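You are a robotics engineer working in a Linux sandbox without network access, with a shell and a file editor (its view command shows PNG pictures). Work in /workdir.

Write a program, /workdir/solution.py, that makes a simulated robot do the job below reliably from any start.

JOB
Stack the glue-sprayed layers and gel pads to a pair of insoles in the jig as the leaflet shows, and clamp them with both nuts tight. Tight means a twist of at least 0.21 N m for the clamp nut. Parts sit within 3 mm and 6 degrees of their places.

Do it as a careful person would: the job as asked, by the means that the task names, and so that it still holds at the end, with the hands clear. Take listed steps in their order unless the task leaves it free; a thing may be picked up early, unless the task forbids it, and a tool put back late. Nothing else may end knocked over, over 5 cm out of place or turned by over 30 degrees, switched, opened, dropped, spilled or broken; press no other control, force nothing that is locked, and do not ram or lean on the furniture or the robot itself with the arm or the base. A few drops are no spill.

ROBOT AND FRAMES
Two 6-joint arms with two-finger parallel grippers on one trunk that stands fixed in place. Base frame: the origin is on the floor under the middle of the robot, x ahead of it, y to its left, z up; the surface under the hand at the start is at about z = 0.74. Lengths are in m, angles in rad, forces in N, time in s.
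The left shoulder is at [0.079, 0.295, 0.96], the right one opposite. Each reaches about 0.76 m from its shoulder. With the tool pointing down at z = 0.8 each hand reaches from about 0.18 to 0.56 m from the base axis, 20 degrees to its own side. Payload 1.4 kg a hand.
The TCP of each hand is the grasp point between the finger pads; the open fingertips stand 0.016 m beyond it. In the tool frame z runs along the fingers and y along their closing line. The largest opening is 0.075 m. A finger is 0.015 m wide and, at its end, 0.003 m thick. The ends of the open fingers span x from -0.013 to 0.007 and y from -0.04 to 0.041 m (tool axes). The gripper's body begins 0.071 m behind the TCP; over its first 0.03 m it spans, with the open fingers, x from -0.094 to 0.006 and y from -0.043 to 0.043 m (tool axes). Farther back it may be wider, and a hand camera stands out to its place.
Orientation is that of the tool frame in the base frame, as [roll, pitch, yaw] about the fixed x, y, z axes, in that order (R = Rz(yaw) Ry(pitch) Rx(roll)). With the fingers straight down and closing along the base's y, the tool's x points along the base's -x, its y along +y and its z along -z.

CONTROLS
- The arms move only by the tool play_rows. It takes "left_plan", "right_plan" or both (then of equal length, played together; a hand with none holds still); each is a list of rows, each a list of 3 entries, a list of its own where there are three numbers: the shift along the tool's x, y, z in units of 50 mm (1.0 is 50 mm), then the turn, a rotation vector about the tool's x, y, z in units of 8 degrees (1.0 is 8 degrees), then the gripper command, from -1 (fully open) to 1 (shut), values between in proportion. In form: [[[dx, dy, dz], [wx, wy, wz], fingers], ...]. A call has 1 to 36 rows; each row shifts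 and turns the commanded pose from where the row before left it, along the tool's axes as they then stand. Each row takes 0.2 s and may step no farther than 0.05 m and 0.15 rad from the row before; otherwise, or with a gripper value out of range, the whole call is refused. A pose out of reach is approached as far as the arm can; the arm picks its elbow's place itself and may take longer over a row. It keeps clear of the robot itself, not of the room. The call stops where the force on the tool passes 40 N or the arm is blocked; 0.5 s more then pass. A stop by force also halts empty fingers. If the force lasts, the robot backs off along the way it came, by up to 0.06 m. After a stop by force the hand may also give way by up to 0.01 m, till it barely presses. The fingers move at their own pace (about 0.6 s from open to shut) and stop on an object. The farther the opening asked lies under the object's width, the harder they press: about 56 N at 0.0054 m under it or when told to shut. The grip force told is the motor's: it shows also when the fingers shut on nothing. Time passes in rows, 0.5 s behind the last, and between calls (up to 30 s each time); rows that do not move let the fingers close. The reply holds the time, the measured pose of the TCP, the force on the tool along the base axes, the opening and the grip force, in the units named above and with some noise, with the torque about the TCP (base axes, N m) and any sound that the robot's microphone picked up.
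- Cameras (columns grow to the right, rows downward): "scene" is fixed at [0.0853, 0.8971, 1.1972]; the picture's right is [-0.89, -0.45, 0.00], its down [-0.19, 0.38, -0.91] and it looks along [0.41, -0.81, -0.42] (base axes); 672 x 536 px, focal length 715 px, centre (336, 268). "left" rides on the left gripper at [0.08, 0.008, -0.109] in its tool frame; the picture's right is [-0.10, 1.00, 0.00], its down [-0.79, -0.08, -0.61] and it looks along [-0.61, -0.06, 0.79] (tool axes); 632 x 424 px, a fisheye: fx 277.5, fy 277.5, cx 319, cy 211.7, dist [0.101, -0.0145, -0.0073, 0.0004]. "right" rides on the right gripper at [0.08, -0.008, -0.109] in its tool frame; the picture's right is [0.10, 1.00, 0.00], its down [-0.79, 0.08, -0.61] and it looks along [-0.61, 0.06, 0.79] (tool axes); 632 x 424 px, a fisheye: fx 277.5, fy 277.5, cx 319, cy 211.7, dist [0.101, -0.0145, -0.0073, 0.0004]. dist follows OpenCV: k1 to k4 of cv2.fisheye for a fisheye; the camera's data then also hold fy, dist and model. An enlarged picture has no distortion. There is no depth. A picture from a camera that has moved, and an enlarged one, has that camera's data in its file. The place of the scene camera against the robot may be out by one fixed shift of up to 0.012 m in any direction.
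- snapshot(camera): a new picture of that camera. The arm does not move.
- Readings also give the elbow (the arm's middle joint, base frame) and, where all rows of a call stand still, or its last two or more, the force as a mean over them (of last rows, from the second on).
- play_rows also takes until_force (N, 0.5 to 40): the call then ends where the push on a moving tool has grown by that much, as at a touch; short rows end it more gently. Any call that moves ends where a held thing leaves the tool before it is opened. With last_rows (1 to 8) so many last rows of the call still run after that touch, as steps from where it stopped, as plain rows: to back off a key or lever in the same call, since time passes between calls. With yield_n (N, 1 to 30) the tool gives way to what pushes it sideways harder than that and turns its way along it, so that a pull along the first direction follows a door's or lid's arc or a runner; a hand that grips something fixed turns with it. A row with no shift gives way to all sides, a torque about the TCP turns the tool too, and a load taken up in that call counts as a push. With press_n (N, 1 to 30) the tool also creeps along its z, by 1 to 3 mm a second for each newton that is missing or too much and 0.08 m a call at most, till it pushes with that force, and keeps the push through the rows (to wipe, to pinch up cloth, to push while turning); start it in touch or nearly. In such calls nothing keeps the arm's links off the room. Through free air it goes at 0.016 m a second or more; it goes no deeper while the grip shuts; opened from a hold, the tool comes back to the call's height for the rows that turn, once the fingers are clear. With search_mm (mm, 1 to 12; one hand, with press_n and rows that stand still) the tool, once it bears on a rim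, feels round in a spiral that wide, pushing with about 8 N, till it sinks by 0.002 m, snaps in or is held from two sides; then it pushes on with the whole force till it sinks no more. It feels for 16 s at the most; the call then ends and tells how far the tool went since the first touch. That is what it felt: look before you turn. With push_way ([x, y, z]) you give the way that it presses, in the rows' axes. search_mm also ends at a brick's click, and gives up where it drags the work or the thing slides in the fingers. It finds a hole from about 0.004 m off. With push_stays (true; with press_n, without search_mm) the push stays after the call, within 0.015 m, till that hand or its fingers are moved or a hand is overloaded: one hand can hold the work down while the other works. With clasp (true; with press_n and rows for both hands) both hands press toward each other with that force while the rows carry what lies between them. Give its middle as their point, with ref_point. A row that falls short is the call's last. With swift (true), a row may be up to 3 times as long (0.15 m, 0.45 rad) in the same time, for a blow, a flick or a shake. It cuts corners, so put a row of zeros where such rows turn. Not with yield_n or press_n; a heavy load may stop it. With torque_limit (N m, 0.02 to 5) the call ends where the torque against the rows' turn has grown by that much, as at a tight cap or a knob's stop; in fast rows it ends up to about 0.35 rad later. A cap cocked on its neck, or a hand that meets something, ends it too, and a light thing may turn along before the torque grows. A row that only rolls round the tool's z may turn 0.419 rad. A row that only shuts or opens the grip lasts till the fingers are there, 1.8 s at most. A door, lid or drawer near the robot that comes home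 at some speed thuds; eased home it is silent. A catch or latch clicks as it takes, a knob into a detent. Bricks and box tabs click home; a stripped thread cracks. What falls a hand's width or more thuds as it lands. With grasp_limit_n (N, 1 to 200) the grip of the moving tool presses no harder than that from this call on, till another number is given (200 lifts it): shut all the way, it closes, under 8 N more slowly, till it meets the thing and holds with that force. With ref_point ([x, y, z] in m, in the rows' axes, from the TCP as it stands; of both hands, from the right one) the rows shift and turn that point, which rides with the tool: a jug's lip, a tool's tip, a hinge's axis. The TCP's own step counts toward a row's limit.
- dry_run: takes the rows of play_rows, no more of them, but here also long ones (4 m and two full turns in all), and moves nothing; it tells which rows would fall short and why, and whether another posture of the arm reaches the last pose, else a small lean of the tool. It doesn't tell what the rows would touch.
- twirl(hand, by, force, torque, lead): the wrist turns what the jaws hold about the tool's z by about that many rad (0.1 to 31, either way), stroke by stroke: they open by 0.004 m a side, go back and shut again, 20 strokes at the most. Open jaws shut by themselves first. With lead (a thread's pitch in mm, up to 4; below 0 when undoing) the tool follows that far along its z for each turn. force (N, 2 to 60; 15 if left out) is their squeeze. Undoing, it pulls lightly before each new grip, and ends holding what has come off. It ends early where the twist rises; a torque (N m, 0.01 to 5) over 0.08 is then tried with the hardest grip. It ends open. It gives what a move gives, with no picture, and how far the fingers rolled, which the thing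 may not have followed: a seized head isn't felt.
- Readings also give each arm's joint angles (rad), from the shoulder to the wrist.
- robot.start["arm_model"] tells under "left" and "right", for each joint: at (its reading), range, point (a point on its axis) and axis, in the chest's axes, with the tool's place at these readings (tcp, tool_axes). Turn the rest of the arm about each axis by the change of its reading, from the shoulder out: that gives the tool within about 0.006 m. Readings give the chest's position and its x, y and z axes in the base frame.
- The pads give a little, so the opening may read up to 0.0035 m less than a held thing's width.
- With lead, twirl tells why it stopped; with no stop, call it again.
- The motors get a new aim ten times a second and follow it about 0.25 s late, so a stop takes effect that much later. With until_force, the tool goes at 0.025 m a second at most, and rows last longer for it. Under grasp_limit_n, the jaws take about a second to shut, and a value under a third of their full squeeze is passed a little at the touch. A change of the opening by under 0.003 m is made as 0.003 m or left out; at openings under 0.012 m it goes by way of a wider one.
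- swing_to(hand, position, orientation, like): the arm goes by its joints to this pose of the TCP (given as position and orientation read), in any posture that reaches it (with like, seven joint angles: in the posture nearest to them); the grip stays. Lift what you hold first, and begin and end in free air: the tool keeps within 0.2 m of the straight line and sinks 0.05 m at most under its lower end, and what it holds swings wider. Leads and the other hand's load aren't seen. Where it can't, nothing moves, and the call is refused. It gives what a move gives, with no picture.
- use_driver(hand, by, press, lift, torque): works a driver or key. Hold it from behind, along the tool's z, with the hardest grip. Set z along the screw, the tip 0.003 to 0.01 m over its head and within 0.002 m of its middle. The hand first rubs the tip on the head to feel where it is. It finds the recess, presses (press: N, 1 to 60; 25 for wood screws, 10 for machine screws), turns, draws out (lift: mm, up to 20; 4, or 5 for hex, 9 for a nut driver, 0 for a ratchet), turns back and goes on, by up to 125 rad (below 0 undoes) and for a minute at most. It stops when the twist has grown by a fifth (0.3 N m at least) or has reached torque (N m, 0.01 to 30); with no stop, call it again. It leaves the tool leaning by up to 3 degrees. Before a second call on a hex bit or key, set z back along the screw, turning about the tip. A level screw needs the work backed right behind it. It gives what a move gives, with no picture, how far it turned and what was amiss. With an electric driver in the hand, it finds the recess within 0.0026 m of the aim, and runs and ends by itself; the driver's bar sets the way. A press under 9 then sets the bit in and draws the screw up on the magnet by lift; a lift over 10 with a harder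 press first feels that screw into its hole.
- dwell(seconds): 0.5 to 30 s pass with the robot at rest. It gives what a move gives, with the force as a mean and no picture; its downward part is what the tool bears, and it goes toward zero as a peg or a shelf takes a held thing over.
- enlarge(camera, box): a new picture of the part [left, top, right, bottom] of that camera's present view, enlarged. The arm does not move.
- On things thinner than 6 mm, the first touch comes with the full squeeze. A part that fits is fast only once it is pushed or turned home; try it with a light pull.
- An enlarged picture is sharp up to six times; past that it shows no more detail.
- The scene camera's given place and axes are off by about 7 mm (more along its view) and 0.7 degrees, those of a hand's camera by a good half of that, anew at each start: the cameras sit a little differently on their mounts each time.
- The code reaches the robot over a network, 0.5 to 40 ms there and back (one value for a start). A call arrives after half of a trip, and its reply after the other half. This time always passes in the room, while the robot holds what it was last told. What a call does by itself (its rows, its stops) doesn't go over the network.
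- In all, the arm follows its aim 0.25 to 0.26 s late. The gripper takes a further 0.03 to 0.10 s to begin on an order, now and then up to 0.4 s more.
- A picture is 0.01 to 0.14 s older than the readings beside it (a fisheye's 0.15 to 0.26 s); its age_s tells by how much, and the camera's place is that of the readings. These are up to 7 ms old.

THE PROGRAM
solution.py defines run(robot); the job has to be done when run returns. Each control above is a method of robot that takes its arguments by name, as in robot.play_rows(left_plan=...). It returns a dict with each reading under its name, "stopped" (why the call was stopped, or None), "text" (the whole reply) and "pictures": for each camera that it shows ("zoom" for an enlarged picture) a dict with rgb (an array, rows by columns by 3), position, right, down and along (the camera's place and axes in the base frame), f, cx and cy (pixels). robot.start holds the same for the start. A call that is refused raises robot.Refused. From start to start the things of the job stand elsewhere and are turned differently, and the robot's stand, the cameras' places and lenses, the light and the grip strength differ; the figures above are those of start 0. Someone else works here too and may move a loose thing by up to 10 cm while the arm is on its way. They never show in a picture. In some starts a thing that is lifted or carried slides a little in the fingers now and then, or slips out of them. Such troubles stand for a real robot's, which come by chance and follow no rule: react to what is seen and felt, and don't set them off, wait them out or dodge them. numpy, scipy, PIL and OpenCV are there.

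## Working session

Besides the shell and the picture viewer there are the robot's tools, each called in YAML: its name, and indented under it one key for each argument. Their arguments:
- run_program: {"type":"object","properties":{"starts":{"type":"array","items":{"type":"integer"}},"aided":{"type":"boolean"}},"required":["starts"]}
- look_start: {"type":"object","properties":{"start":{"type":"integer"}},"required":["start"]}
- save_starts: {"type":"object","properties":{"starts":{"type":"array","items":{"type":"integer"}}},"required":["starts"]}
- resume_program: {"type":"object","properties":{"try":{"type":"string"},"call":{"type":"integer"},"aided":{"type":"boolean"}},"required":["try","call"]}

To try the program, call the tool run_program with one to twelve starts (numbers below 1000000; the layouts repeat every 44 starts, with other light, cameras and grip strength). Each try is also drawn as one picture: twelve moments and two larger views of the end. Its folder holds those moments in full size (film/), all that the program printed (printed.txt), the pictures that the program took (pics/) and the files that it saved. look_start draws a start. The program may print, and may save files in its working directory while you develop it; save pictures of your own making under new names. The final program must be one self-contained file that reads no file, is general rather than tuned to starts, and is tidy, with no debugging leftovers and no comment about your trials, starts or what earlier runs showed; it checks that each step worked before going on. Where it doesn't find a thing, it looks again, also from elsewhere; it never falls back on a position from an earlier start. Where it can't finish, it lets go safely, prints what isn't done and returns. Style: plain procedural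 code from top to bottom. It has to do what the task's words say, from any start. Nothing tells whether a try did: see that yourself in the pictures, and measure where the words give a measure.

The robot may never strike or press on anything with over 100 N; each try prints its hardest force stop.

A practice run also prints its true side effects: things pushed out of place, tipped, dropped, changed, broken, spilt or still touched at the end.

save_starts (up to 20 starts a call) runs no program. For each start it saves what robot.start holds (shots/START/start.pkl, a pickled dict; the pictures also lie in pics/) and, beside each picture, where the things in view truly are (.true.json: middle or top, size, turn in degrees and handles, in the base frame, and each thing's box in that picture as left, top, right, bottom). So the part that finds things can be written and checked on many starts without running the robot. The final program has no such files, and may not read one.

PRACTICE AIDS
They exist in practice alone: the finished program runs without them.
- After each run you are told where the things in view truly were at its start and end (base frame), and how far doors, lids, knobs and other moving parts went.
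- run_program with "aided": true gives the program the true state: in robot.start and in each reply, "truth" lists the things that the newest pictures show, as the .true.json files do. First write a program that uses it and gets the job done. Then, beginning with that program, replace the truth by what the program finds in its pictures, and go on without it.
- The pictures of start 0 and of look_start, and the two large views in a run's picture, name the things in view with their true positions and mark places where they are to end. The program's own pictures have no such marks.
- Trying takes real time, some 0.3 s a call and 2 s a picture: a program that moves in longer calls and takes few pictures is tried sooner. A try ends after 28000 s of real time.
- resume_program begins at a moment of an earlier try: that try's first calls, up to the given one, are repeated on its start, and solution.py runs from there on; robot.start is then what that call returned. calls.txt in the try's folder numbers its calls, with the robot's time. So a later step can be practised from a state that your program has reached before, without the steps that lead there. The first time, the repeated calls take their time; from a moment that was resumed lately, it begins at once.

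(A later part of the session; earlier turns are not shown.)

```bash
cd /workdir && cat src/steps.py
```

```text
# ---------------------------------------------------------------- the lay-up

LEVEL = {"board": 14, "foam": 17, "cover": 22, "block": 25, "bar": 39, "nut": 47}


def seat(name):
    """Where a layer, block or pad belongs."""
    side, kind = name.split()
    if kind in CUT_OUTS:
        x, y = CUT_OUTS[kind]
        return THINGS[side + " foam"]["pose"] @ flat(x * MM, y * SIDE[side] * MM, 0)
    return THINGS["jig"]["pose"] @ flat(NEST[0] * MM, NEST[1] * SIDE[side] * MM, LEVEL[kind] * MM)


def over_nest(name, ahead, height, pitch):
    """A layer's pose with its heel that far ahead of its seat and that high over the table (mm), toe raised."""
    return pitched(seat(name) @ frame((ahead * MM, 0, (height - LEVEL[kind_of(name)]) * MM)), -0.09, pitch * DEG)


def lay_sole(robot, hand, name):
    """Lays a layer or a press block between the pins of its nest, heel first."""
    side, kind = name.split()
    if ARMS[hand]["holds"] != name:
        x, y, yaw = np.multiply(WAIST, (MM, SIDE[side] * MM, SIDE[side] * DEG))
        places = [flat(x, y, 4 * MM if kind == "block" else -1.5 * MM, yaw + back) for back in (0, np.pi)]
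        pick(robot, hand, name, *choose_grasp(hand, name, places, [seat(name) @ frame((0.008, 0, 0))]))
    travel(robot, hand, holding_at(hand, over_nest(name, 3, 44, 4)))
    check_load(robot, hand)
    for k in range(5):
        off = offset(name, over_nest(name, 3, 39, 4))
        heel, ball = off[1] + off[5] * DEG * np.array([-90, 40])
        LOG('hover', k, off, heel, ball)
        if abs(heel) < 1.5 and abs(ball) < 0.8 and abs(off[0]) < 3:
            break
        nudge(robot, hand, holding_at(hand, over_nest(name, 3, 39, 4)))
    way = [(3, 30.5, 4, SLOW), (-3, 30.5, 4, SLOW / 2), (0, LEVEL[kind] + (1 if kind == "block" else 2.5), 0, SLOW / 2)]
    move(robot, hand, *[(holding_at(hand, over_nest(name, *stop)), pace) for *stop, pace in way])
    check_load(robot, hand)
    ends = apply(THINGS[name]["pose"], [(0.09, 0, 0), (-0.09, 0, 0)])[:, 2] - TABLE
    LOG('DOWN', name, offset(name, seat(name)), ends * 1000)
    if ends.max() > (PIN_TOP - 3) * MM:
        raise Mishap(f"the {name} has caught on a pin")
    let_go(robot, hand, "jig")
    THINGS[name]["pose"] = seat(name)
    rise(robot, hand)
    view = look(robot, hand, {name: lying(2 * MM, 0.02)})
    off = offset(name, seat(name))
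    LOG('PLACED', name, off, view["seen"][name])
    if not shows(view, name, 0.6) or np.hypot(*off[:2]) > 3 or abs(off[5]) > 4:
        lose(name)
        raise Mishap(f"the {name} doesn't lie flat in its nest")


def facing(hand, pose, symmetry):
    """The pose of a thing that looks the same that many times round, turned to point away from the arm."""
    return pose @ flat(0, 0, 0, 2 * np.pi / symmetry * np.round(
        (radial(hand, pose[:3, 3]) / 2 - yaw_of(pose)) * symmetry / (2 * np.pi)))


def over_cut_out(hand, name, ahead, height, pitch):
    """A pad's pose with its near edge that far ahead of its place and above it (mm), far edge raised."""
    place = facing(hand, seat(name), 2) @ frame((ahead * MM, 0, height * MM))
    return pitched(place, -PAD_SIZE[kind_of(name)][0] / 2 * MM, pitch * DEG)


def touching(hand, point):
    """The least tilted tool pose with the fingertips on the point."""
    for tilt in np.arange(0, 48, 2) * DEG:
        pose = tips_at(flat(*point, radial(hand, point) / 2), tilt)
        if reaches(hand, [frame((0.012, 0, 0)) @ pose]):
            return pose
    raise Mishap(f"the {hand} hand doesn't reach {np.round(point, 3)}")


def is_seated(robot, hand, name):
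    """Whether a pad lies flush in its cut-out; if not, finds how it leans on the rim or lies on the foam."""
    pad, (length, width) = THINGS[name], PAD_SIZE[kind_of(name)]
    spin = 1 if length > width else 1e-6
    pad["pose"] = seat(name)
    view = look(robot, hand, {pad["on"]: lying(1 * MM, 0.01)}, ROUGH, zoom=middle_of(name))
    home = seat(name)

    def best(guesses, spread, reach):
        results = []
        for pad["pose"] in guesses:
            count, share = fit([view], THINGS, [name], {name: spread}, STEADY / 1000, reach)[0][name]
            results.append(((share - 0.5) * count, share, pad["pose"]))
        return max(results, key=lambda result: result[0])[1:]

    ways = [np.array([np.cos(angle), np.sin(angle), 0]) for angle in np.arange(12) * np.pi / 6]
    flush = best([home @ frame(0.5 * MM * way) for way in ways], lying(0.4 * MM, 0.02 * spin), (5, 3, 3))[0]
    pad["pose"] = raised(home, 5 * MM)
    guesses = [search([view], THINGS, [name], pad["pose"], [0.018, 0.018, 0, 0, 0, 0.4 * spin])[0] @ pad["pose"]]
    for way in ways:
        lean = np.arcsin(5 / (width + (length - width) * abs(way[0])))
        guesses += [home @ frame((out * way + [0, 0, 2.5]) * MM, turn(np.cross(way, (0, 0, lean)))) for out in (1, 3)]
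    proud, pad["pose"] = best(guesses, np.array([0.7 * MM, 0.7 * MM, 0.1 * MM, 0.015, 0.015, 0.04 * spin]), (12, 7, 4, 3))
    LOG('PAD', name, flush, proud, offset(name, home))
    if flush > max(0.7, proud - 0.15):
        pad["pose"] = home
        return True
    if proud < 0.65:
        lose(name)
        raise Mishap(f"the {name} isn't at its cut-out")
    return False


def push_in(robot, hand, name):
    """Pushes the raised edge of a leaning pad off the rim of its cut-out, and presses the pad home."""
    goal, (length, width) = apply(seat(name), (0, 0, 5 * MM)), PAD_SIZE[kind_of(name)]
    way = unit((goal - middle_of(name) + 0.02 * THINGS[name]["pose"][:3, 2]) * [1, 1, 0])
    end = goal - seat(name)[:3, 0] * (way @ seat(name)[:3, 0]) ** 3 * (length - width) / 2 * MM
    rim = touching(hand, end - way * width / 2 * MM)

    def tips(inward, height):
        return frame((inward * way + [0, 0, height]) * MM) @ rim

    ARMS[hand]["opening"] = 0
    move(robot, hand, (tips(-14, 14), EASY), (tips(-14, 2.5), SLOW))
    settle(robot, hand, tips(-14, 1.5), (2, 2, 1.2))
    bear(robot, hand, [(tips(inward, 1.2), 0.2 * way) for inward in (-11, -8, -5, -2)])
    LOG('pushed', miss(hand, tips(0, 0)), way)
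    move(robot, hand, (tips(-9, 3), SLOW), (tips(-4, 12), SLOW), (tips(5, 10), SLOW))
    bear(robot, hand, [(tips(5, height), [0, 0, -force]) for height, force in ((6, 0), (3, 0), (0, 1), (0, 2.5), (0, 2.5))])
    LOG('pressed', miss(hand, tips(5, 0)))
    move(robot, hand, (tips(5, 25), EASY))
    set_fingers(robot, hand, 0.04)


def dip_pad(robot, hand, name):
    """Dips the held pad's near edge into its cut-out and draws it against the wall; returns whether it has caught."""
    pitch = 20
    place = over_cut_out(hand, name, 0, 0, 0)

    def go(steps):
        bear(robot, hand, [(holding_at(hand, over_cut_out(hand, name, ahead, height, pitch)), place[:3, :3] @ [-back, 0, -down])
                           for ahead, height, back, down in steps])
        edge = [-PAD_SIZE[kind_of(name)][0] / 2 * MM, 0, 0]
        LOG('pad', (apply(inverse(place) @ THINGS[name]["pose"], edge) - edge) / MM)
        return (apply(inverse(place) @ THINGS[name]["pose"], edge) - edge) / MM

    move(robot, hand, (holding_at(hand, over_cut_out(hand, name, 4.5, 11, pitch)), EASY))
    check_load(robot, hand, {name.split()[0] + " foam": lying(1 * MM, 0.01)})
    settle(robot, hand, holding_at(hand, over_cut_out(hand, name, 4.5, 8, pitch)), (1.5, 1.2, 4))
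    ahead, aside, height = go([(4.5, 5, 0, 0), (4.5, 3, 0, 0), (4.5, 1.5, 0, 0.2)])
    if height > 3:
        ahead, aside, height = go([(4.5, 1, 0, 0.6)] * 2)
    if ahead < 1.5 or abs(aside) > 2.5:
        return False
    for pull in (0.5, 0.9):
        ahead, aside, height = go([(2, min(height, 1.5) - 0.3, pull / 2, 0.2), (0, min(height, 1.5) - 0.5, pull, 0.2)])
        if ahead < 2.2:
            break
    return ahead > -1.5


def lay_pad(robot, hand, name):
    """Sets a pad into its cut-out, near edge first, and sees to it that it lies flush."""
    if ARMS[hand]["holds"] != name:
        THINGS[name]["pose"] = facing(hand, THINGS[name]["pose"], 2)
        goals = [over_cut_out(hand, name, 10, 0, 20)]
        pick(robot, hand, name, *choose_grasp(hand, name, [flat(2.5 * MM, 0, 1.2 * MM)], goals))
    travel(robot, hand, holding_at(hand, over_cut_out(hand, name, 4.5, 25, 20)))
    for _ in range(3):
        if dip_pad(robot, hand, name):
            break
    let_go(robot, hand, name.split()[0] + " foam")
    move(robot, hand, (raised(tool_pose(hand), 0.025), EASY))
    for _ in range(4):
        ok = is_seated(robot, hand, name);TRUTH(name)
        if ok:
            return
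        if lean_of(name) < 4 * DEG:
            break
        push_in(robot, hand, name)
    raise Mishap(f"the {name} doesn't lie flush in its cut-out")


# ---------------------------------------------------------------- the clamp

# The twist (N m) at which a nut counts as tight; the wrist's friction makes up 0.1 to 0.15 of the reading.
FULL_TWIST = 0.62


def stud_top(hand):
    """The top of the stud on the hand's side."""
    tops = apply(THINGS["jig"]["pose"], np.array([(0, STUD_Y, STUD_TOP), (0, -STUD_Y, STUD_TOP)]) * MM)
    return tops[np.argmax(tops[:, 1] * SIDE[hand])]


def watch_bar(robot, hand, view):
    """Measures the held bar with the other hand's camera too: its own looks along it and can't tell its ends."""
    arm, bar = ARMS[hand], THINGS["bar"]
    views = [look(robot, OTHER[hand], {"bar": STEADY / 100}, ROUGH), view]
    shift_thing("bar", search(views[:1], THINGS, ["bar"], bar["pose"], [0.012, 0.002, 0.002, 0, 0.02, 0])[0])
    views[1]["free"][views[1]["size"][1] // 2:] = 0
    seen = fit(views, THINGS, ["bar"], {"bar": loose(2 * MM, 0.02)}, STEADY / 100)[0]
    LOG('WATCH', seen, difference(inverse(tool_pose(hand)) @ bar["pose"], arm["grip"]) / loose(MM, DEG))
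    SHOW(views[0])
    arm["grip"] = inverse(tool_pose(hand)) @ bar["pose"]
    square_up(hand)


def slip_on(robot, hand, top, turned, bore, lean, depth):
    """Puts the held thing's bore over a stud: leaning, it catches the stud's rim, and is righted while it bears on it."""
    name = ARMS[hand]["holds"]

    def pose(ahead, height, pitch):
        return holding_at(hand, pitched(top @ frame((ahead * MM, 0, height * MM)), -bore / 2 * MM, pitch * DEG) @ turned)

    travel(robot, hand, pose(-3.5, 12, lean))
    for height in (12, 3):
        if height < 12:
            move(robot, hand, (pose(-3.5, height, lean), SLOW))
        view = check_load(robot, hand)
        if name == "bar":
            watch_bar(robot, hand, view)
    settle(robot, hand, pose(-3.5, 2, lean), (1.3, 1.2, 2.5))
    for steps in ([(-3.5, 0, lean, 0, 0), (-3.5, -1.5, lean, 0, 0.5), (-3.5, -1.6, lean, 0, 0.8)],
                  [(0, -1.5, lean, 1.4, 1.4)] * 2,
                  [(0, -2, pitch, 0.8, 1.4) for pitch in np.linspace(lean, 0, 7)[1:]],
                  [(0, height, 0, 0, 1) for height in np.linspace(-3, -depth, 5)]):
        bear(robot, hand, [(pose(*stop), top[:3, :3] @ [ahead, 0, -down]) for *stop, ahead, down in steps])
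        LOG('slip', offset(name, top))
    off = offset(name, top)
    if np.hypot(*off[:2]) > 3.5 or off[2] > -0.55 * depth:
        raise Mishap(f"the {name} hasn't gone over the stud")


def take_bar(robot, hand, goals):
    """Takes the bar by its middle; returns the one of the goals (either way round) that the grasp leads to."""
    bar = THINGS["bar"]
    if bar["pose"][:3, 0] @ (bar["pose"][:3, 3] - ARM_BASE[hand]) < 0:
        bar["pose"] = bar["pose"] @ flat(0, 0, 0, np.pi)
    pick(robot, hand, "bar", *choose_grasp(hand, "bar", [flat(0, 0, 1.5 * MM)], goals))


def lay_bar(robot, hand, name):
    top = facing(hand, raised(THINGS["jig"]["pose"], STUD_TOP * MM), 2)
    turned = flat(0, 0, 0, -SIDE[hand] * np.pi / 2)
    goal = raised(top @ turned, (LEVEL["bar"] - STUD_TOP) * MM)
    if ARMS[hand]["holds"] != name:
        take_bar(robot, hand, [frame((0.008, 0, 0)) @ goal])
    other = OTHER[hand]
    travel(robot, other, in_reach(other, tool_at(stud_top(other) + [0.02, 0.075 * SIDE[other], 0.045])))
    slip_on(robot, hand, top, turned, BAR_HOLE, 12, STUD_TOP - LEVEL["bar"])
    let_go(robot, hand, "jig")
    THINGS[name]["pose"] = goal
    rise(robot, hand)
    view = look(robot, hand, {name: loose(1 * MM, 0.02)})
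    LOG('PLACED', name, offset(name, goal), view["seen"][name])


def round_nut(name, heading, tilt, depth=6.5):
    """The tool pose that has a nut's head between the fingers, their tips that far (mm) past its middle."""
    return tool_at(middle_of(name), heading, tilt) @ frame((0, 0, depth * MM) - TIP)


def stroke_range(hand):
    """A tilt, and the headings between which the hand can turn a nut on its stud at that tilt."""
    top = stud_top(hand)
    ranges = []
    for tilt in np.arange(0, 34, 4) * DEG:
        ends = []
        for way in (-1, 1):
            headings = radial(hand, top) + way * np.arange(0, 100, 5) * DEG
            free = [reaches(hand, [tool_at(top + [0.004, 0, 0.003], heading, tilt)]) for heading in headings]
            ends.append(headings[max(np.argmin(free + [False]) - 1, 0)])
        ranges.append((ends[1] - ends[0] - 2 * tilt, tilt, *ends))
    return max(ranges)[1:]


def circle(robot, hand, name, heading, tilt, press=0, **options):
    """Takes the tool round the axis of a nut on its stud to the heading."""
    start = radial(hand, middle_of(name))
    start += wrap(heading_of(tool_pose(hand)) - start)
    headings = np.linspace(start, heading, int(abs(heading - start) / 0.13) + 2)[1:]
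    path = [link_angles(hand)] + [reached_by(hand, round_nut(name, each, tilt, 3)) for each in headings]
    return play(robot, {hand: lead(hand, path, [give(hand, q, [0, 0, -press]) for q in path])}, **options)


def nut_height(robot, hand, name):
    """Looks at a nut on its stud; returns its height (mm) over the table."""
    nut = THINGS[name]
    nut["pose"] = flat(*stud_top(hand)[:2], nut["pose"][2, 3])
    free = {name: np.array([2 * MM] * 3 + [1e-6, 1e-6, 0.2]), "bar": loose(1 * MM, 0.01)}
    view = look(robot, hand, free, ROUGH)
    LOG('NUT', view["seen"][name], (nut["pose"][:3, 3] - [*stud_top(hand)[:2], TABLE]) * 1000, THINGS["jig"]["pose"][:2, 3] * 1000, yaw_of(THINGS["jig"]["pose"]) / DEG, lean_of("bar") / DEG)
    if not shows(view, name, 0.5):
        lose(name)
        raise Mishap(f"the {name} isn't on its stud")
    return (nut["pose"][2, 3] - TABLE) / MM


def grip_nut(robot, hand, name, heading, tilt, squeeze):
    settle(robot, hand, round_nut(name, heading, tilt, 3), (2.5, 3, 2))
    set_fingers(robot, hand, 0, grasp_limit_n=squeeze)
    if not feels(hand, name):
        raise Mishap(f"the fingers missed the {name} on its stud")


def stroke(robot, hand, name, heading, tilt):
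    """Turns the gripped nut on to the heading and lets go; returns whether it ran freely."""
    try:
        reply = circle(robot, hand, name, heading, tilt, press=2, torque_limit=0.3)
        LOG('stroke', ARMS[hand]["width"] * 1000, np.array(reply[hand + "_force"]), reply[hand + "_moment"][2], miss(hand, round_nut(name, heading, tilt, 3)))
    except Mishap:
        set_fingers(robot, hand, 0.048)
        swing(robot, hand, at_rest(hand, link_angles(hand)))
        return False
    set_fingers(robot, hand, 0.048)
    return True


def is_tight(robot, hand, name, heading, tilt):
    """Turns a nut on in small steps with the hardest grip; returns whether it bears the full twist."""
    grip_nut(robot, hand, name, heading, tilt, 200)
    twists = []
    for k in range(24):
        here, there = [reached_by(hand, round_nut(name, heading - 0.03 * step, tilt, 3)) for step in (k, k + 1)]
        twist = play(robot, {hand: [ARMS[hand]["command"] + there - here] * 2})[hand + "_moment"][2]
        twists.append(twist)
        if twist > FULL_TWIST or (k > 6 and twist < 0.18):
            break
    LOG('TWISTS', twists)
    set_fingers(robot, hand, 0.048)
    return twist > FULL_TWIST


def run_down(robot, hand, name, height):
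    """Turns a nut down its stud, stroke by stroke, to the height (mm) or until it is tight."""
    tilt, low, high = stroke_range(hand)
    free = not THINGS[name].get("tight")
    for count in range(45):
        heading = high if free else (low + 2 * high) / 3
        circle(robot, hand, name, heading, tilt)
        if count % 2 == 0 or not free:
            reached = nut_height(robot, hand, name)
            if reached < height:
                return
        if not free and is_tight(robot, hand, name, heading, tilt):
            if reached > LEVEL["nut"] + 3:
                raise Unfinished(f"the {name} jams on its stud")
            THINGS[name]["tight"] = True
            return
        grip_nut(robot, hand, name, heading, tilt, 30)
        free = stroke(robot, hand, name, low, tilt)
    raise Unfinished(f"the {name} doesn't come tight")


def start_nut(robot, hand, name):
    """Sets a nut on its stud and runs it down until it is just clear of the bar."""
    nut, (tilt, low, high) = THINGS[name], stroke_range(hand)
    if ARMS[hand]["holds"] != name:
        nut["pose"] = flat(*nut["pose"][:3, 3], radial(hand, middle_of(name)))
        pick(robot, hand, name, inverse(nut["pose"]) @ round_nut(name, yaw_of(nut["pose"]), tilt))
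    slip_on(robot, hand, flat(*stud_top(hand), 0.35 * low + 0.65 * high), np.eye(4), NUT_BORE, 16, 8)
    nut.update(on="jig", pose=flat(*nut["pose"][:3, 3]))
    ARMS[hand]["holds"] = None
    stroke(robot, hand, name, low, tilt)
    run_down(robot, hand, name, LEVEL["nut"] + 4)


def tighten_nut(robot, hand, name):
    tilt, low, high = stroke_range(hand)
    ARMS[hand]["opening"] = 0.048
    travel(robot, hand, raised(round_nut(name, (low + 2 * high) / 3, tilt), 0.02))
    nut_height(robot, hand, name)
    move(robot, hand, (round_nut(name, (low + 2 * high) / 3, tilt, 3), SLOW))
    run_down(robot, hand, name, 0)


def stand_nut(robot, hand, name, spot):
    """Stands a nut upright at the spot."""
    nut = THINGS[name]
    if ARMS[hand]["holds"] != name:
        lean = lean_of(name)
        if lean < 7 * DEG:
            heading = radial(hand, middle_of(name)) / 2
        else:
            heading = np.arctan2(-nut["pose"][1, 2], -nut["pose"][0, 2])
        nut["pose"] = pitched(flat(*middle_of(name), heading), 0, lean) @ frame((0, 0, -HEAD_MIDDLE))
        tilts = [tilt for tilt in np.arange(-20, 46, 5) * DEG if reaches(hand, [round_nut(name, heading, tilt)])]
        if not tilts:
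            raise Mishap(f"the {hand} hand can't reach the {name}")
        tilt = min(tilts, key=lambda tilt: abs(tilt - lean))
        LOG('nut grasp', heading / DEG, tilt / DEG, lean / DEG)
        pick(robot, hand, name, inverse(nut["pose"]) @ round_nut(name, heading, tilt))
    for lean in np.arange(0, 100, 5) * DEG:
        height = max(BOSS_WIDTH / 2 * np.sin(lean), NUT_WIDTH / 2 * np.sin(lean) - BOSS_HEIGHT * np.cos(lean))
        pose = pitched(flat(*spot + [0, 0, height * MM]), 0, lean)
        if reaches(hand, [holding_at(hand, pose)]) and holding_at(hand, pose)[0, 2] > -np.sin(27 * DEG):
            break
    LOG('nut lean left', lean / DEG)
    put_down(robot, hand, pose)
    THINGS[name]["pose"] = flat(*nut["pose"][:2, 3], spot[2])
    move(robot, hand, (raised(tool_pose(hand), 0.03), EASY))
    view = look(robot, hand, {name: lying(2 * MM, 0.05)})
    LOG('STOOD', name, view["seen"][name], (nut["pose"][:3, 3] - spot) * 1000)
    if not shows(view, name, 0.6):
        lose(name)
        raise Mishap(f"the {name} doesn't stand upright")


def right_nut(robot, hand, name):
    """Stands a tipped nut upright on the emptied tray."""
    if ARMS[hand]["holds"] or lean_of(name) > 7 * DEG:
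        stand_nut(robot, hand, name, apply(THINGS[hand + " tray"]["pose"], (-0.19, -0.04 * SIDE[hand], TRAY_TOP * MM)))


# ---------------------------------------------------------------- bringing the jig into reach and back

def set_aside(robot, hand, name):
    """Moves the bar or a nut from the jig's way to the table beside a tray."""
    tray = THINGS[hand + " tray"]["pose"]
    if name == "bar":
        spot = tray @ frame((-0.11, 0.26 * SIDE[hand], 0))
        if ARMS[hand]["holds"] != name:
            take_bar(robot, hand, [spot])
        put_down(robot, hand, spot)
    elif ARMS[hand]["holds"] or abs(middle_of(name)[1] - THINGS["jig"]["pose"][1, 3]) < 0.15:
        stand_nut(robot, hand, name, apply(tray, (-0.2, 0.2 * SIDE[hand], 0)))


def haul(robot, way):
    """Moves both hands, and the jig with them, along the way; each pushes as hard as it takes to keep up."""
    starts = {hand: tool_pose(hand) for hand in HANDS}
    forces = {hand: 4.0 for hand in HANDS}
    shares = np.linspace(0, 1, int(np.linalg.norm(way) / 0.004) + 2)[1:]
    for part in np.array_split(shares, len(shares) // 6 + 1) + [shares[-1:]]:
        play(robot, {hand: bearing(hand, [(frame(share * way) @ starts[hand], forces[hand] * unit(way)) for share in part])
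                     for hand in HANDS})
        gone = {hand: apply(tool_pose(hand), TIP) - apply(starts[hand], TIP) for hand in HANDS}
        LOG('haul', part[-1] * way * 1000, {hand: gone[hand] * 1000 for hand in HANDS}, forces)
        for hand in HANDS:
            forces[hand] = np.clip(forces[hand] + 100 * (part[-1] * way - gone[hand]) @ unit(way), 0, 14)
    shift_thing("jig", frame((gone["left"] + gone["right"]) * [0.5, 0.5, 0]))


def refind_jig(robot):
    """Measures where the jig has got to."""
    for hand in HANDS:
        rise(robot, hand)
    stand_by(robot, "right")
    travel(robot, "left", in_reach("left", tool_at(THINGS["jig"]["pose"][:3, 3] + [-0.02, 0.12, 0.14], -30 * DEG, 15 * DEG)))
    view, names = take_view(robot, "left"), carried_by("jig")
    fit([view], THINGS, [name for name in THINGS if name not in names], {}, ROUGH, (7, 4, 3))
    for spread in ([0.03, 0.02, 0, 0, 0, 0.12], [0.005, 0.005, 0, 0, 0, 0.03]):
        shift_thing("jig", search([view], THINGS, names, THINGS["jig"]["pose"], spread)[0])
    seen = fit([view], THINGS, list(THINGS), {"jig": lying(0.005, 0.05)}, ROUGH)[0]
    LOG('JIG AT', THINGS["jig"]["pose"][:2, 3] * 1000, yaw_of(THINGS["jig"]["pose"]) / DEG, seen["jig"])
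    SHOW(view)
    if matched({name: seen[name] for name in names}) < 0.5:
        raise Unfinished("the jig isn't found")
    return view


def pull_jig(robot, place):
    """Draws the empty jig toward the robot by an outer stud or pin on each side."""
    jig, rods = THINGS["jig"], THINGS["jig"]["shape"]["rods"]
    way = place - jig["pose"][:3, 3]
    for hand in HANDS:
        tops = apply(jig["pose"], rods[:, [0, 1, 4]])
        top = tops[np.argmax(tops @ [-0.2, SIDE[hand], 0])]
        hold = inverse(jig["pose"]) @ flat(*top - [0, 0, 0.014], radial(hand, top))
        grasp = choose_grasp(hand, "jig", [hold], [frame(way) @ jig["pose"]])[0]
        ARMS[hand]["opening"] = 0.03
        travel(robot, hand, raised(jig["pose"] @ grasp, 0.025))
        look(robot, hand, camera=ROUGH)
        move(robot, hand, (jig["pose"] @ grasp, SLOW))
        settle(robot, hand, jig["pose"] @ grasp, (2, 2, 3))
        set_fingers(robot, hand, 0, grasp_limit_n=30)
        LOG('GRIP rod', ARMS[hand]["width"] * 1000)
    haul(robot, way)
    play(robot, {hand: rows_between(hand, ARMS[hand]["command"], at_rest(hand, link_angles(hand))) for hand in HANDS})
    for hand in HANDS:
        set_fingers(robot, hand, 0.03)
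    refind_jig(robot)


def push_jig(robot, place):
    """Pushes the jig away by its near edge, with the fingertips of both hands."""
    square = THINGS["jig"]["pose"] @ flat(0, 0, 0, wrap(4 * yaw_of(THINGS["jig"]["pose"])) / 4 - yaw_of(THINGS["jig"]["pose"]))
    way = place - square[:3, 3]
    for hand in HANDS:
        ARMS[hand]["opening"] = 0.015
        edge = tips_at(square @ frame((-0.121, 0.092 * SIDE[hand], 1.5 * MM)), 35 * DEG)
        travel(robot, hand, frame((-0.012, 0, 0.02)) @ edge)
        look(robot, hand, camera=ROUGH)
        move(robot, hand, (frame((-0.008, 0, 0)) @ edge, SLOW), (edge, SLOW))
    haul(robot, way)
    move_hands(robot, {hand: [(frame((-0.015, 0, 0.005)) @ tool_pose(hand), SLOW)] for hand in HANDS})
    refind_jig(robot)


def working_place():
    """Where in its lane the jig has to stand for the hands to work on all of it from above."""
    x, y, z = THINGS["jig"]["pose"][:3, 3]
    across = abs(y) + ARM_BASE["left"][1] - STUD_Y * MM
    near = ARM_BASE["left"][0] + np.sqrt(0.485 ** 2 - across ** 2)
    return np.array([x if x < near + 0.015 else max(near, x - 0.13), y, z])


# ---------------------------------------------------------------- the job

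def recover(robot, hand):
    """After a mishap, finds out whether the hand still has its load."""
    name = ARMS[hand]["holds"]
    note_reply(robot.dwell(seconds=1))
    if name and not feels(hand, name):
        ARMS[hand]["holds"] = None
        lose(name)
    if not ARMS[hand]["holds"]:
        set_fingers(robot, hand, min(ARMS[hand]["width"] + 0.015, 0.075))


def do(robot, step, hand, name):
    """Does one step with one thing, trying again after a mishap."""
    stand_by(robot, OTHER[hand])
    for _ in range(7):
        try:
            locate(robot, hand, name)
            step(robot, hand, name)
            CHECK(name)
            return
        except Mishap as mishap:
            print(f"Trying again: {mishap}")
            LOG('MISHAP', mishap)
            recover(robot, hand)
    raise Unfinished(f"the {name} isn't in place")


def make_room(robot):
    jig = THINGS["jig"]["pose"][:3, 3]
    for name, form, y in (("bar", bar_shape(), 0), ("left nut", nut_shape(), 0.17), ("right nut", nut_shape(), -0.14)):
        THINGS[name] = {"shape": form, "pose": frame(jig + [-0.19, y, 0])}
        lose(name)
    place = working_place()
    if place[0] < jig[0]:
        for hand, name in (("left", "left nut"), ("right", "right nut"), ("right", "bar")):
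            do(robot, set_aside, hand, name)
        pull_jig(robot, place)
        CHECK('pulled')


def assemble(robot):
    for kind in ("board", "foam", "arch", "heel", "toe", "ball", "cover", "block"):
        for hand in HANDS:
            if THINGS[f"{hand} {kind}"]["on"] not in ("jig", hand + " foam"):
                do(robot, lay_pad if kind in PAD_SIZE else lay_sole, hand, f"{hand} {kind}")
    if THINGS["bar"]["on"] != "jig":
        do(robot, lay_bar, "right", "bar")
    for hand in HANDS:
        if THINGS[hand + " nut"]["on"] != "jig":
            do(robot, right_nut, hand, hand + " nut")
            do(robot, start_nut, hand, hand + " nut")
    for hand in ("right", "left", "right"):
        do(robot, tighten_nut, hand, hand + " nut")
```

```bash
cd /workdir && cat src/arm.py src/move.py src/handle.py
```

```text
# ---------------------------------------------------------------- where the arms truly are

ARMS = {}
THINGS = {}
TIP = np.array([0, 0, 15.1 * MM])
TRAIL = np.array([7.8, 25.0, 11.0, 11.5, 12.0, 11.0]) * 1e-3
DROOP = np.array([0.4, -2.7, -3.6, 0.5, 0.0, -0.6]) * 1e-3
WIND_UP = np.array([0.1, 0.045, 0.01, 0.08, 0.17, 0.1])
BACKLASH = np.array([2.8, 0, 0, 0, 0, 0]) * 1e-3
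STIFFNESS = np.array([80, 80, 80, 10, 10, 10.0])
WEIGHT = {"block": 0.9, "bar": 1.1, "nut": 0.6}
WRIST_SAG = 0.012
WRIST_LAG = np.array([0, 0, 0, 0.45, 0.45, 0.45])
# Errors of an arm: joint offsets, its mounting against the table, the camera's mounting on the hand.
ERROR_SPREAD = np.r_[[0.01, 0.015, 0.015, 0.035, 0.035, 0.025], [0.02, 0.02, 0.005, 0.01, 0.02, 0.05],
                     [0.004] * 3, [0.006] * 3]


class Unfinished(Exception):
    """A step that can't be completed."""


class Mishap(Exception):
    """An attempt that went wrong and can be made again."""


def new_arm(hand, reply, view):
    """The record of an arm, from a reading and a picture taken at rest."""
    q = read_joints(reply, hand)
    return {"joints": q, "command": q, "way": np.zeros(6), "adrift": False, "width": 0.075, "opening": 0.075,
            "errors": np.zeros(18), "rest": np.eye(4), "sightings": [], "fingers": (np.zeros(6), np.zeros((6, 6))),
            "lens": view, "mount": inverse(forward(hand, q)[0]) @ view["pose"], "holds": None}


def sag(q):
    return -WRIST_SAG * np.array([0, 0, 0, np.sin(q[1:4].sum()), np.sin(q[4]), 0])


def link_angles(hand):
    """The read joint angles, corrected for what gives between the motors and the links."""
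    q = ARMS[hand]["joints"]
    lag = ARMS[hand]["command"] - q
    return q + sag(q) - WIND_UP * lag - BACKLASH * np.tanh(lag / 0.003)


def arm_stand(hand):
    return displaced(frame(ARM_BASE[hand]), ARMS[hand]["errors"][6:12]) @ frame(-ARM_BASE[hand])


def camera_mount(hand):
    return displaced(ARMS[hand]["mount"], ARMS[hand]["errors"][12:])


def modelled_tool(hand, angles):
    return arm_stand(hand) @ forward(hand, angles + ARMS[hand]["errors"][:6])[0]


def tool_pose(hand):
    return ARMS[hand]["rest"] @ modelled_tool(hand, link_angles(hand))


def joints_for(hand, pose, margin=0.05):
    """The joint readings at which the tool truly stands at the pose, or None."""
    q = solve_arm(hand, inverse(ARMS[hand]["rest"] @ arm_stand(hand)) @ pose, margin)
    if q is None:
        return None
    q = q - ARMS[hand]["errors"][:6] - sag(q)
    return q if np.all(q > JOINT_LOW + margin) and np.all(q < JOINT_HIGH - margin) else None


def reached_by(hand, pose):
    q = joints_for(hand, pose, 0.025)
    if q is None:
        raise Mishap(f"the {hand} hand doesn't reach {np.round(pose[:3, 3], 3)}")
    return q


def calibrate(hand):
    """Fits the arm's errors to the camera poses that its pictures have shown."""
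    arm = ARMS[hand]
    seen_mount, sureness = arm["fingers"]
    noise = np.array([0.4 * MM] * 3 + [0.0012] * 3)
    for scale in (1000, 30, 5, 3):
        H, g = np.diag(ERROR_SPREAD ** -2), -arm["errors"] / ERROR_SPREAD ** 2
        H[12:, 12:] += sureness
        g[12:] += sureness @ (seen_mount - arm["errors"][12:])
        for angles, seen in arm["sightings"]:
            tool, J = forward(hand, angles + arm["errors"][:6])
            tool = arm_stand(hand) @ tool
            camera = tool @ camera_mount(hand)
            A = np.hstack([lever(camera[:3, 3] - tool[:3, 3]) @ J, lever(camera[:3, 3] - ARM_BASE[hand]),
                           np.kron(np.eye(2), tool[:3, :3])]) / noise[:, None]
            miss = difference(seen, camera) / noise
            weight = 1 / (1 + np.mean(miss ** 2) / scale ** 2)
            H += weight * A.T @ A
            g += weight * A.T @ miss
        arm["errors"] = arm["errors"] + np.linalg.solve(H, g)
    arm["rest"] = np.eye(4)


# ---------------------------------------------------------------- moving

def kind_of(name):
    return name.split()[-1]


def carried_by(name):
    """The thing and all that rests on it."""
    return [name] + [n for other in THINGS if THINGS[other]["on"] == name for n in carried_by(other)]


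def shift_thing(name, motion):
    for each in carried_by(name):
        THINGS[each]["pose"] = motion @ THINGS[each]["pose"]


def note_joints(hand, q):
    arm = ARMS[hand]
    arm["joints"] = q
    if arm["holds"]:
        THINGS[arm["holds"]]["pose"] = tool_pose(hand) @ arm["grip"]


def note_reply(reply):
    for hand in HANDS:
        ARMS[hand]["width"] = reply[hand + "_gripper_width"]
        note_joints(hand, read_joints(reply, hand))
    return reply


def way_length(hand, a, b, parts=1):
    """How far (m) the tool goes between two sets of joint angles; a turn counts as the way of a point 0.33 m out."""
    poses = [forward(hand, q)[0] for q in np.linspace(a, b, parts + 1)]
    steps = np.array([difference(B, A) for A, B in zip(poses, poses[1:])]).reshape(-1, 2, 3)
    return parts * np.max(np.linalg.norm(steps, axis=2) * [1, 0.333])


def rows_between(hand, a, b):
    """Joint commands from a to b in as few rows as are allowed."""
    return list(np.linspace(a, b, 2 + int(way_length(hand, a, b) / 0.048))[1:])


def eased(hand, a, b, pace):
    """Joint angles from a to b, at most pace (m) apart, slowing down so that the arm doesn't swing past b."""
    length = way_length(hand, a, b, 5)
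    for count in range(1, 400):
        k = np.minimum(np.arange(count), 9)
        steps = np.minimum(pace, np.minimum(0.006 * 2.5 ** k, 0.0015 * 2.0 ** k[::-1]))
        if steps.sum() >= length:
            break
    return [a + share * (b - a) for share in np.cumsum(steps)[:-1] / steps.sum()] + [b]


def trail(q):
    """How far friction keeps each joint behind its command; it grows with the weight that the joint bears."""
    reach = 0.264 * np.sin(q[1]) + 0.2 * np.cos(q[1] + q[2] - 0.24) - 0.055 * np.sin(q[1:4].sum())
    return TRAIL + [0, 0.063 * (reach - 0.376), 0, 0.01 * (abs(np.sin(q[1:4].sum())) - 0.26), 0, 0]


def give(hand, q, force):
    """How far the joints give where the fingertips push with the force (N, base axes)."""
    T, J = forward(hand, q)
    return (lever(T[:3, :3] @ TIP) @ J)[:3].T @ force / STIFFNESS


def at_rest(hand, q):
    """The command that leaves the joints at q, in the middle of their friction."""
    weight = WEIGHT.get(kind_of(ARMS[hand]["holds"] or "nothing"), 0)
    return q + DROOP + give(hand, q, [0, 0, weight])


def lead(hand, path, loads=None):
    """Joint commands under which the joints follow the path in spite of their friction and the slow wrist."""
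    path = np.array([path[0], *path, path[-1], path[-1]])
    way, commands = np.zeros(6), [ARMS[hand]["command"]]
    for before, q, after, load in zip(path, path[1:], path[2:], loads or 0 * path):
        step = np.where(np.any(q != before), q - before, after - q)
        way = np.where(step == 0, way, np.sign(step))
        aim = at_rest(hand, q) + load + way * trail(q) + WRIST_LAG * (after - before) / 2
        commands += rows_between(hand, commands[-1], aim)
    ARMS[hand]["way"] = way
    return commands[1:]


def plan(hand, stops):
    """Joint commands through the stops, (pose, m per row) each."""
    path = [link_angles(hand)]
    if any(np.linalg.norm((pose - tool_pose(hand))[:3, 3]) > 0.1 for pose, _ in stops):
        ARMS[hand]["rest"] = np.eye(4)
    for pose, pace in stops:
        goal = reached_by(hand, pose)
        goal = np.where(np.abs(goal - path[-1]) < 0.001, path[-1], goal)
        path += path[-1:] * (len(path) > 1) + eased(hand, path[-1], goal, pace)
    return lead(hand, path)


def play(robot, commands, **options):
    """Plays joint commands for one hand or both."""
    count = max(len(each) for each in commands.values())
    plans = {}
    for hand, each in commands.items():
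        poses = [forward(hand, q)[0] for q in [ARMS[hand]["command"], *each] + each[-1:] * (count - len(each))]
        steps = [inverse(A) @ B for A, B in zip(poses, poses[1:])]
        fingers = float(np.clip(1 - ARMS[hand]["opening"] / 0.0375, -1, 1))
        plans[hand] = [[(T[:3, 3] / 0.05).round(9).tolist(), (turn_vector(T[:3, :3]) / (8 * DEG)).round(9).tolist(),
                        fingers] for T in steps]
        ARMS[hand]["command"] = each[-1]
    for first in range(0, count, 36):
        reply = robot.play_rows(**{hand + "_plan": rows[first:first + 36] for hand, rows in plans.items()}, **options)
        note_reply(reply)
        if reply["stopped"]:
            for hand in HANDS:
                ARMS[hand]["adrift"] = True
            for hand in commands:
                ARMS[hand]["command"] = ARMS[hand]["joints"]
            raise Mishap(reply["stopped"])
    return reply


def move_hands(robot, ways, **options):
    return play(robot, {hand: plan(hand, stops) for hand, stops in ways.items()}, **options)


def move(robot, hand, *stops, **options):
    return move_hands(robot, {hand: stops}, **options)


def nudge(robot, hand, goal, rows=1):
    """A short move that goes on from the present command, and so keeps what that is off by."""
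    arm, q = ARMS[hand], link_angles(hand)
    step = reached_by(hand, goal) - q
    way = np.where(np.abs(step) < 0.0012, arm["way"], np.sign(step))
    start = arm["command"] + 0.9 * (way - arm["way"]) * trail(q)
    commands = rows_between(hand, arm["command"], start + step / rows)
    arm["way"] = way
    return play(robot, {hand: commands + [start + step * min(k / rows, 1) for k in range(2, rows + 3)]})


def bearing(hand, steps):
    """Joint commands through the steps, (pose, force in base axes) each, with the fingertips pushing that hard."""
    path = [link_angles(hand)] + [reached_by(hand, pose) for pose, _ in steps]
    loads = [give(hand, q, force) for q, (_, force) in zip(path[1:], steps)]
    return lead(hand, path, loads[:1] + loads + loads[-1:])


def bear(robot, hand, steps):
    return play(robot, {hand: bearing(hand, steps)})


def set_fingers(robot, hand, opening, **options):
    """Moves the fingers while the arm rests on its friction."""
    ARMS[hand].update(opening=opening, way=np.zeros(6))
    commands = rows_between(hand, ARMS[hand]["command"], at_rest(hand, link_angles(hand)))
    return play(robot, {hand: commands + commands[-1:] * 3}, **options)


def swing(robot, hand, q):
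    """Sets the arm's command anew, by its joints."""
    T = forward(hand, q)[0]
    ARMS[hand].update(command=q, adrift=False)
    return note_reply(robot.swing_to(hand=hand, position=T[:3, 3].tolist(),
                                     orientation=Rotation.from_matrix(T[:3, :3]).as_euler("xyz").tolist()))


# ---------------------------------------------------------------- getting about

def radial(hand, place):
    """The heading from the arm's base to the place."""
    return np.arctan2(*(place - ARM_BASE[hand])[1::-1])


def heading_of(tool):
    return np.arctan2(-tool[0, 1], tool[1, 1])


def aloft(hand, pose):
    """The pose, raised to the height at which the hand and its load clear all on the table."""
    return in_reach(hand, raised(pose, max(0, TABLE + 0.086 - apply(pose, TIP)[2])))


def rise(robot, hand):
    """Lifts the hand clear of the work and, after a stopped call, sets its command anew."""
    if ARMS[hand]["adrift"]:
        swing(robot, hand, at_rest(hand, link_angles(hand)))
    if apply(tool_pose(hand), TIP)[2] < TABLE + 0.08:
        move(robot, hand, (aloft(hand, tool_pose(hand)), EASY))


def travel(robot, hand, goal):
    """Goes up, across and down to the goal."""
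    rise(robot, hand)
    move(robot, hand, (aloft(hand, goal), FAST), (goal, EASY))


def stand_by(robot, hand):
    """Takes the hand back over its tray, out of the other's way."""
    goal = survey_pose(hand, -0.15, 0, 0.13, 0, 10)
    if np.linalg.norm((goal - tool_pose(hand))[:3, 3]) > 0.03:
        travel(robot, hand, goal)


def miss(hand, goal):
    """How far (mm) the fingertips are from their goal: ahead, along the closing line and upward."""
    return (apply(tool_pose(hand), TIP) - apply(goal, TIP)) @ turn((0, 0, heading_of(goal))) / MM


def settle(robot, hand, goal, tolerance):
    """Nudges the fingertips until they are within about the tolerance (mm) of the goal."""
    for k in range(7):
        if np.all(np.abs(miss(hand, goal)) < np.multiply(tolerance, 1 + 0.1 * k)):
            break
        nudge(robot, hand, goal)
    LOG('settled', k, miss(hand, goal))


# ---------------------------------------------------------------- picking up and letting go

TIP_HALF = 5.5 * MM
WAIST = (-37, -4, 10)
# The opening read in the grip (mm), the room added for going down round the thing (mm) and the squeeze (N).
GRIPS = {"board": (48.3, 12, 10), "foam": (48.3, 12, 10), "cover": (48.3, 12, 10), "block": (47.5, 18, 40),
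         "heel": (27.2, 13, 15), "arch": (15.2, 13, 15), "ball": (31.2, 13, 15), "toe": (19.2, 13, 15),
         "bar": (21, 15, 25), "nut": (28, 15, 30)}


def tips_at(place, tilt):
    """The tool pose with the fingertips' middle over the place, their lowest corner level with it."""
    lean = frame((0, 0, TIP_HALF * abs(np.sin(tilt))), pointing(0, tilt))
    return place @ lean @ frame(-TIP)


def pitched(pose, x, angle):
    """The pose with its far end raised by turning it about its own point x."""
    return pose @ frame((x, 0, 0), turn((0, -angle, 0))) @ frame((-x, 0, 0))


def offset(name, pose):
    """Shift (mm) and turn (degrees) of a thing from a pose, in the axes of that pose."""
    return difference(inverse(pose) @ THINGS[name]["pose"], np.eye(4)) / loose(MM, DEG)


def reaches(hand, poses):
    """Whether the hand gets to these poses from above."""
    return all(joints_for(hand, raised(pose, dz), 0.07) is not None for pose in poses for dz in (0, 0.05))


def choose_grasp(hand, name, places, goals):
    """The least tilted tool pose, at one of the places in the thing's frame, that can bring it to the goals.

    Also returns the twist that the closing fingers have to give the thing where the wrist doesn't turn far enough.
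    """
    for angle in np.array([0, 6, -6, 12, -12, 18, -18]) * DEG:
        for tilt in np.arange(0, 48, 2) * DEG:
            for place in places:
                twist, grasp = place @ flat(0, 0, 0, angle) @ inverse(place), tips_at(place, tilt)
                if reaches(hand, [pose @ grasp for pose in [THINGS[name]["pose"] @ twist, *goals]]):
                    LOG('grasp', name, tilt / DEG, angle / DEG)
                    return grasp, twist
    raise Mishap(f"the {hand} hand can't reach the {name} and its place")


def feels(hand, name):
    return abs(ARMS[hand]["width"] / MM - GRIPS[kind_of(name)][0]) < (2.5 if is_small(name) else 5)


def pick(robot, hand, name, grasp, twist=np.eye(4)):
    """Takes a thing, with the tool at the grasp (a pose in the thing's frame)."""
    arm, thing = ARMS[hand], THINGS[name]
    width, room, squeeze = GRIPS[kind_of(name)]
    arm["opening"] = (width + room) * MM
    travel(robot, hand, raised(thing["pose"] @ twist @ grasp, thing["shape"]["slabs"][0]["z"][1] + 0.012))
    spread = lying(2 * MM, 1e-6 if kind_of(name) in ("heel", "ball", "toe") else 0.03)
    view = look(robot, hand, {name: spread}, ROUGH)
    refit(view, name, thing["pose"], 6 * spread * (spread > 1e-5), spread)
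    LOG('BEFORE', name, view["seen"][name])
    if not shows(view, name):
        lose(name)
        raise Mishap(f"the {name} isn't where it was")
    move(robot, hand, (thing["pose"] @ twist @ grasp, SLOW))
    settle(robot, hand, thing["pose"] @ twist @ grasp, (1.5, 2, 0.8) if is_small(name) else (4, 2.5, 1.5))
    set_fingers(robot, hand, 0, grasp_limit_n=squeeze)
    LOG('GRIP', name, arm["width"] * 1000)
    if not feels(hand, name):
        set_fingers(robot, hand, (width + room) * MM)
        lose(name)
        raise Mishap(f"the fingers missed the {name}")
    grip = inverse(tool_pose(hand)) @ thing["pose"] @ twist
    arm.update(holds=name, grasp=grasp, grip=frame((0, -apply(grip @ grasp, TIP)[1], 0)) @ grip)
    thing.update({"on": hand, "taken from": middle_of(name)})


def holding_at(hand, pose):
    """The tool pose that puts the held thing at the pose."""
    return pose @ inverse(ARMS[hand]["grip"])


def square_up(hand):
    """Keeps of a held thing's shift and turn in the grip only what two flat fingers leave free."""
    arm = ARMS[hand]
    top = np.array([0, 0, THINGS[arm["holds"]]["shape"]["slabs"][0]["z"][1]])
    pitch = turn_vector((arm["grip"] @ arm["grasp"])[:3, :3]) * [0, 1, 0]
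    arm["grip"] = frame(apply(arm["grip"], top), turn(pitch) @ arm["grasp"][:3, :3].T) @ frame(-top)
    note_joints(hand, arm["joints"])


def check_load(robot, hand, beside=None):
    """Measures how the held thing sits in the fingers, also where it has slid in them."""
    arm, name = ARMS[hand], ARMS[hand]["holds"]
    free = {name: loose(2 * MM, 0.03), **(beside or {})}
    view = look(robot, hand, free, ROUGH)
    refit(view, name, tool_pose(hand) @ frame(0.8 * TIP), [0.012, 0.002, 0.006, 0.04, 0.3, 0.1], free[name])
    if is_small(name) or name == "bar":
        square_up(hand)
    LOG('LOAD', name, view["seen"][name], difference(arm["grip"] @ arm["grasp"] @ frame(TIP), frame(TIP)) / loose(MM, DEG), arm["width"] * 1000)
    if not (feels(hand, name) and shows(view, name, 0.45)):
        raise Mishap(f"the {name} doesn't sit right in the fingers")
    return view


def let_go(robot, hand, support=None, room=8):
    name = ARMS[hand]["holds"]
    THINGS[name]["on"], ARMS[hand]["holds"] = support, None
    set_fingers(robot, hand, min(ARMS[hand]["width"] + room * MM, 0.075))


def put_down(robot, hand, pose):
    """Sets the held thing down on the table or a tray."""
    name = ARMS[hand]["holds"]
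    travel(robot, hand, holding_at(hand, raised(pose, 0.02)))
    check_load(robot, hand)
    move(robot, hand, (holding_at(hand, raised(pose, -1 * MM)), SLOW))
    LOG('PUT', name, offset(name, pose))
    let_go(robot, hand, room=14)
    THINGS[name]["pose"] = frame(np.r_[THINGS[name]["pose"][:2, 3], pose[2, 3]], pose[:3, :3])
```

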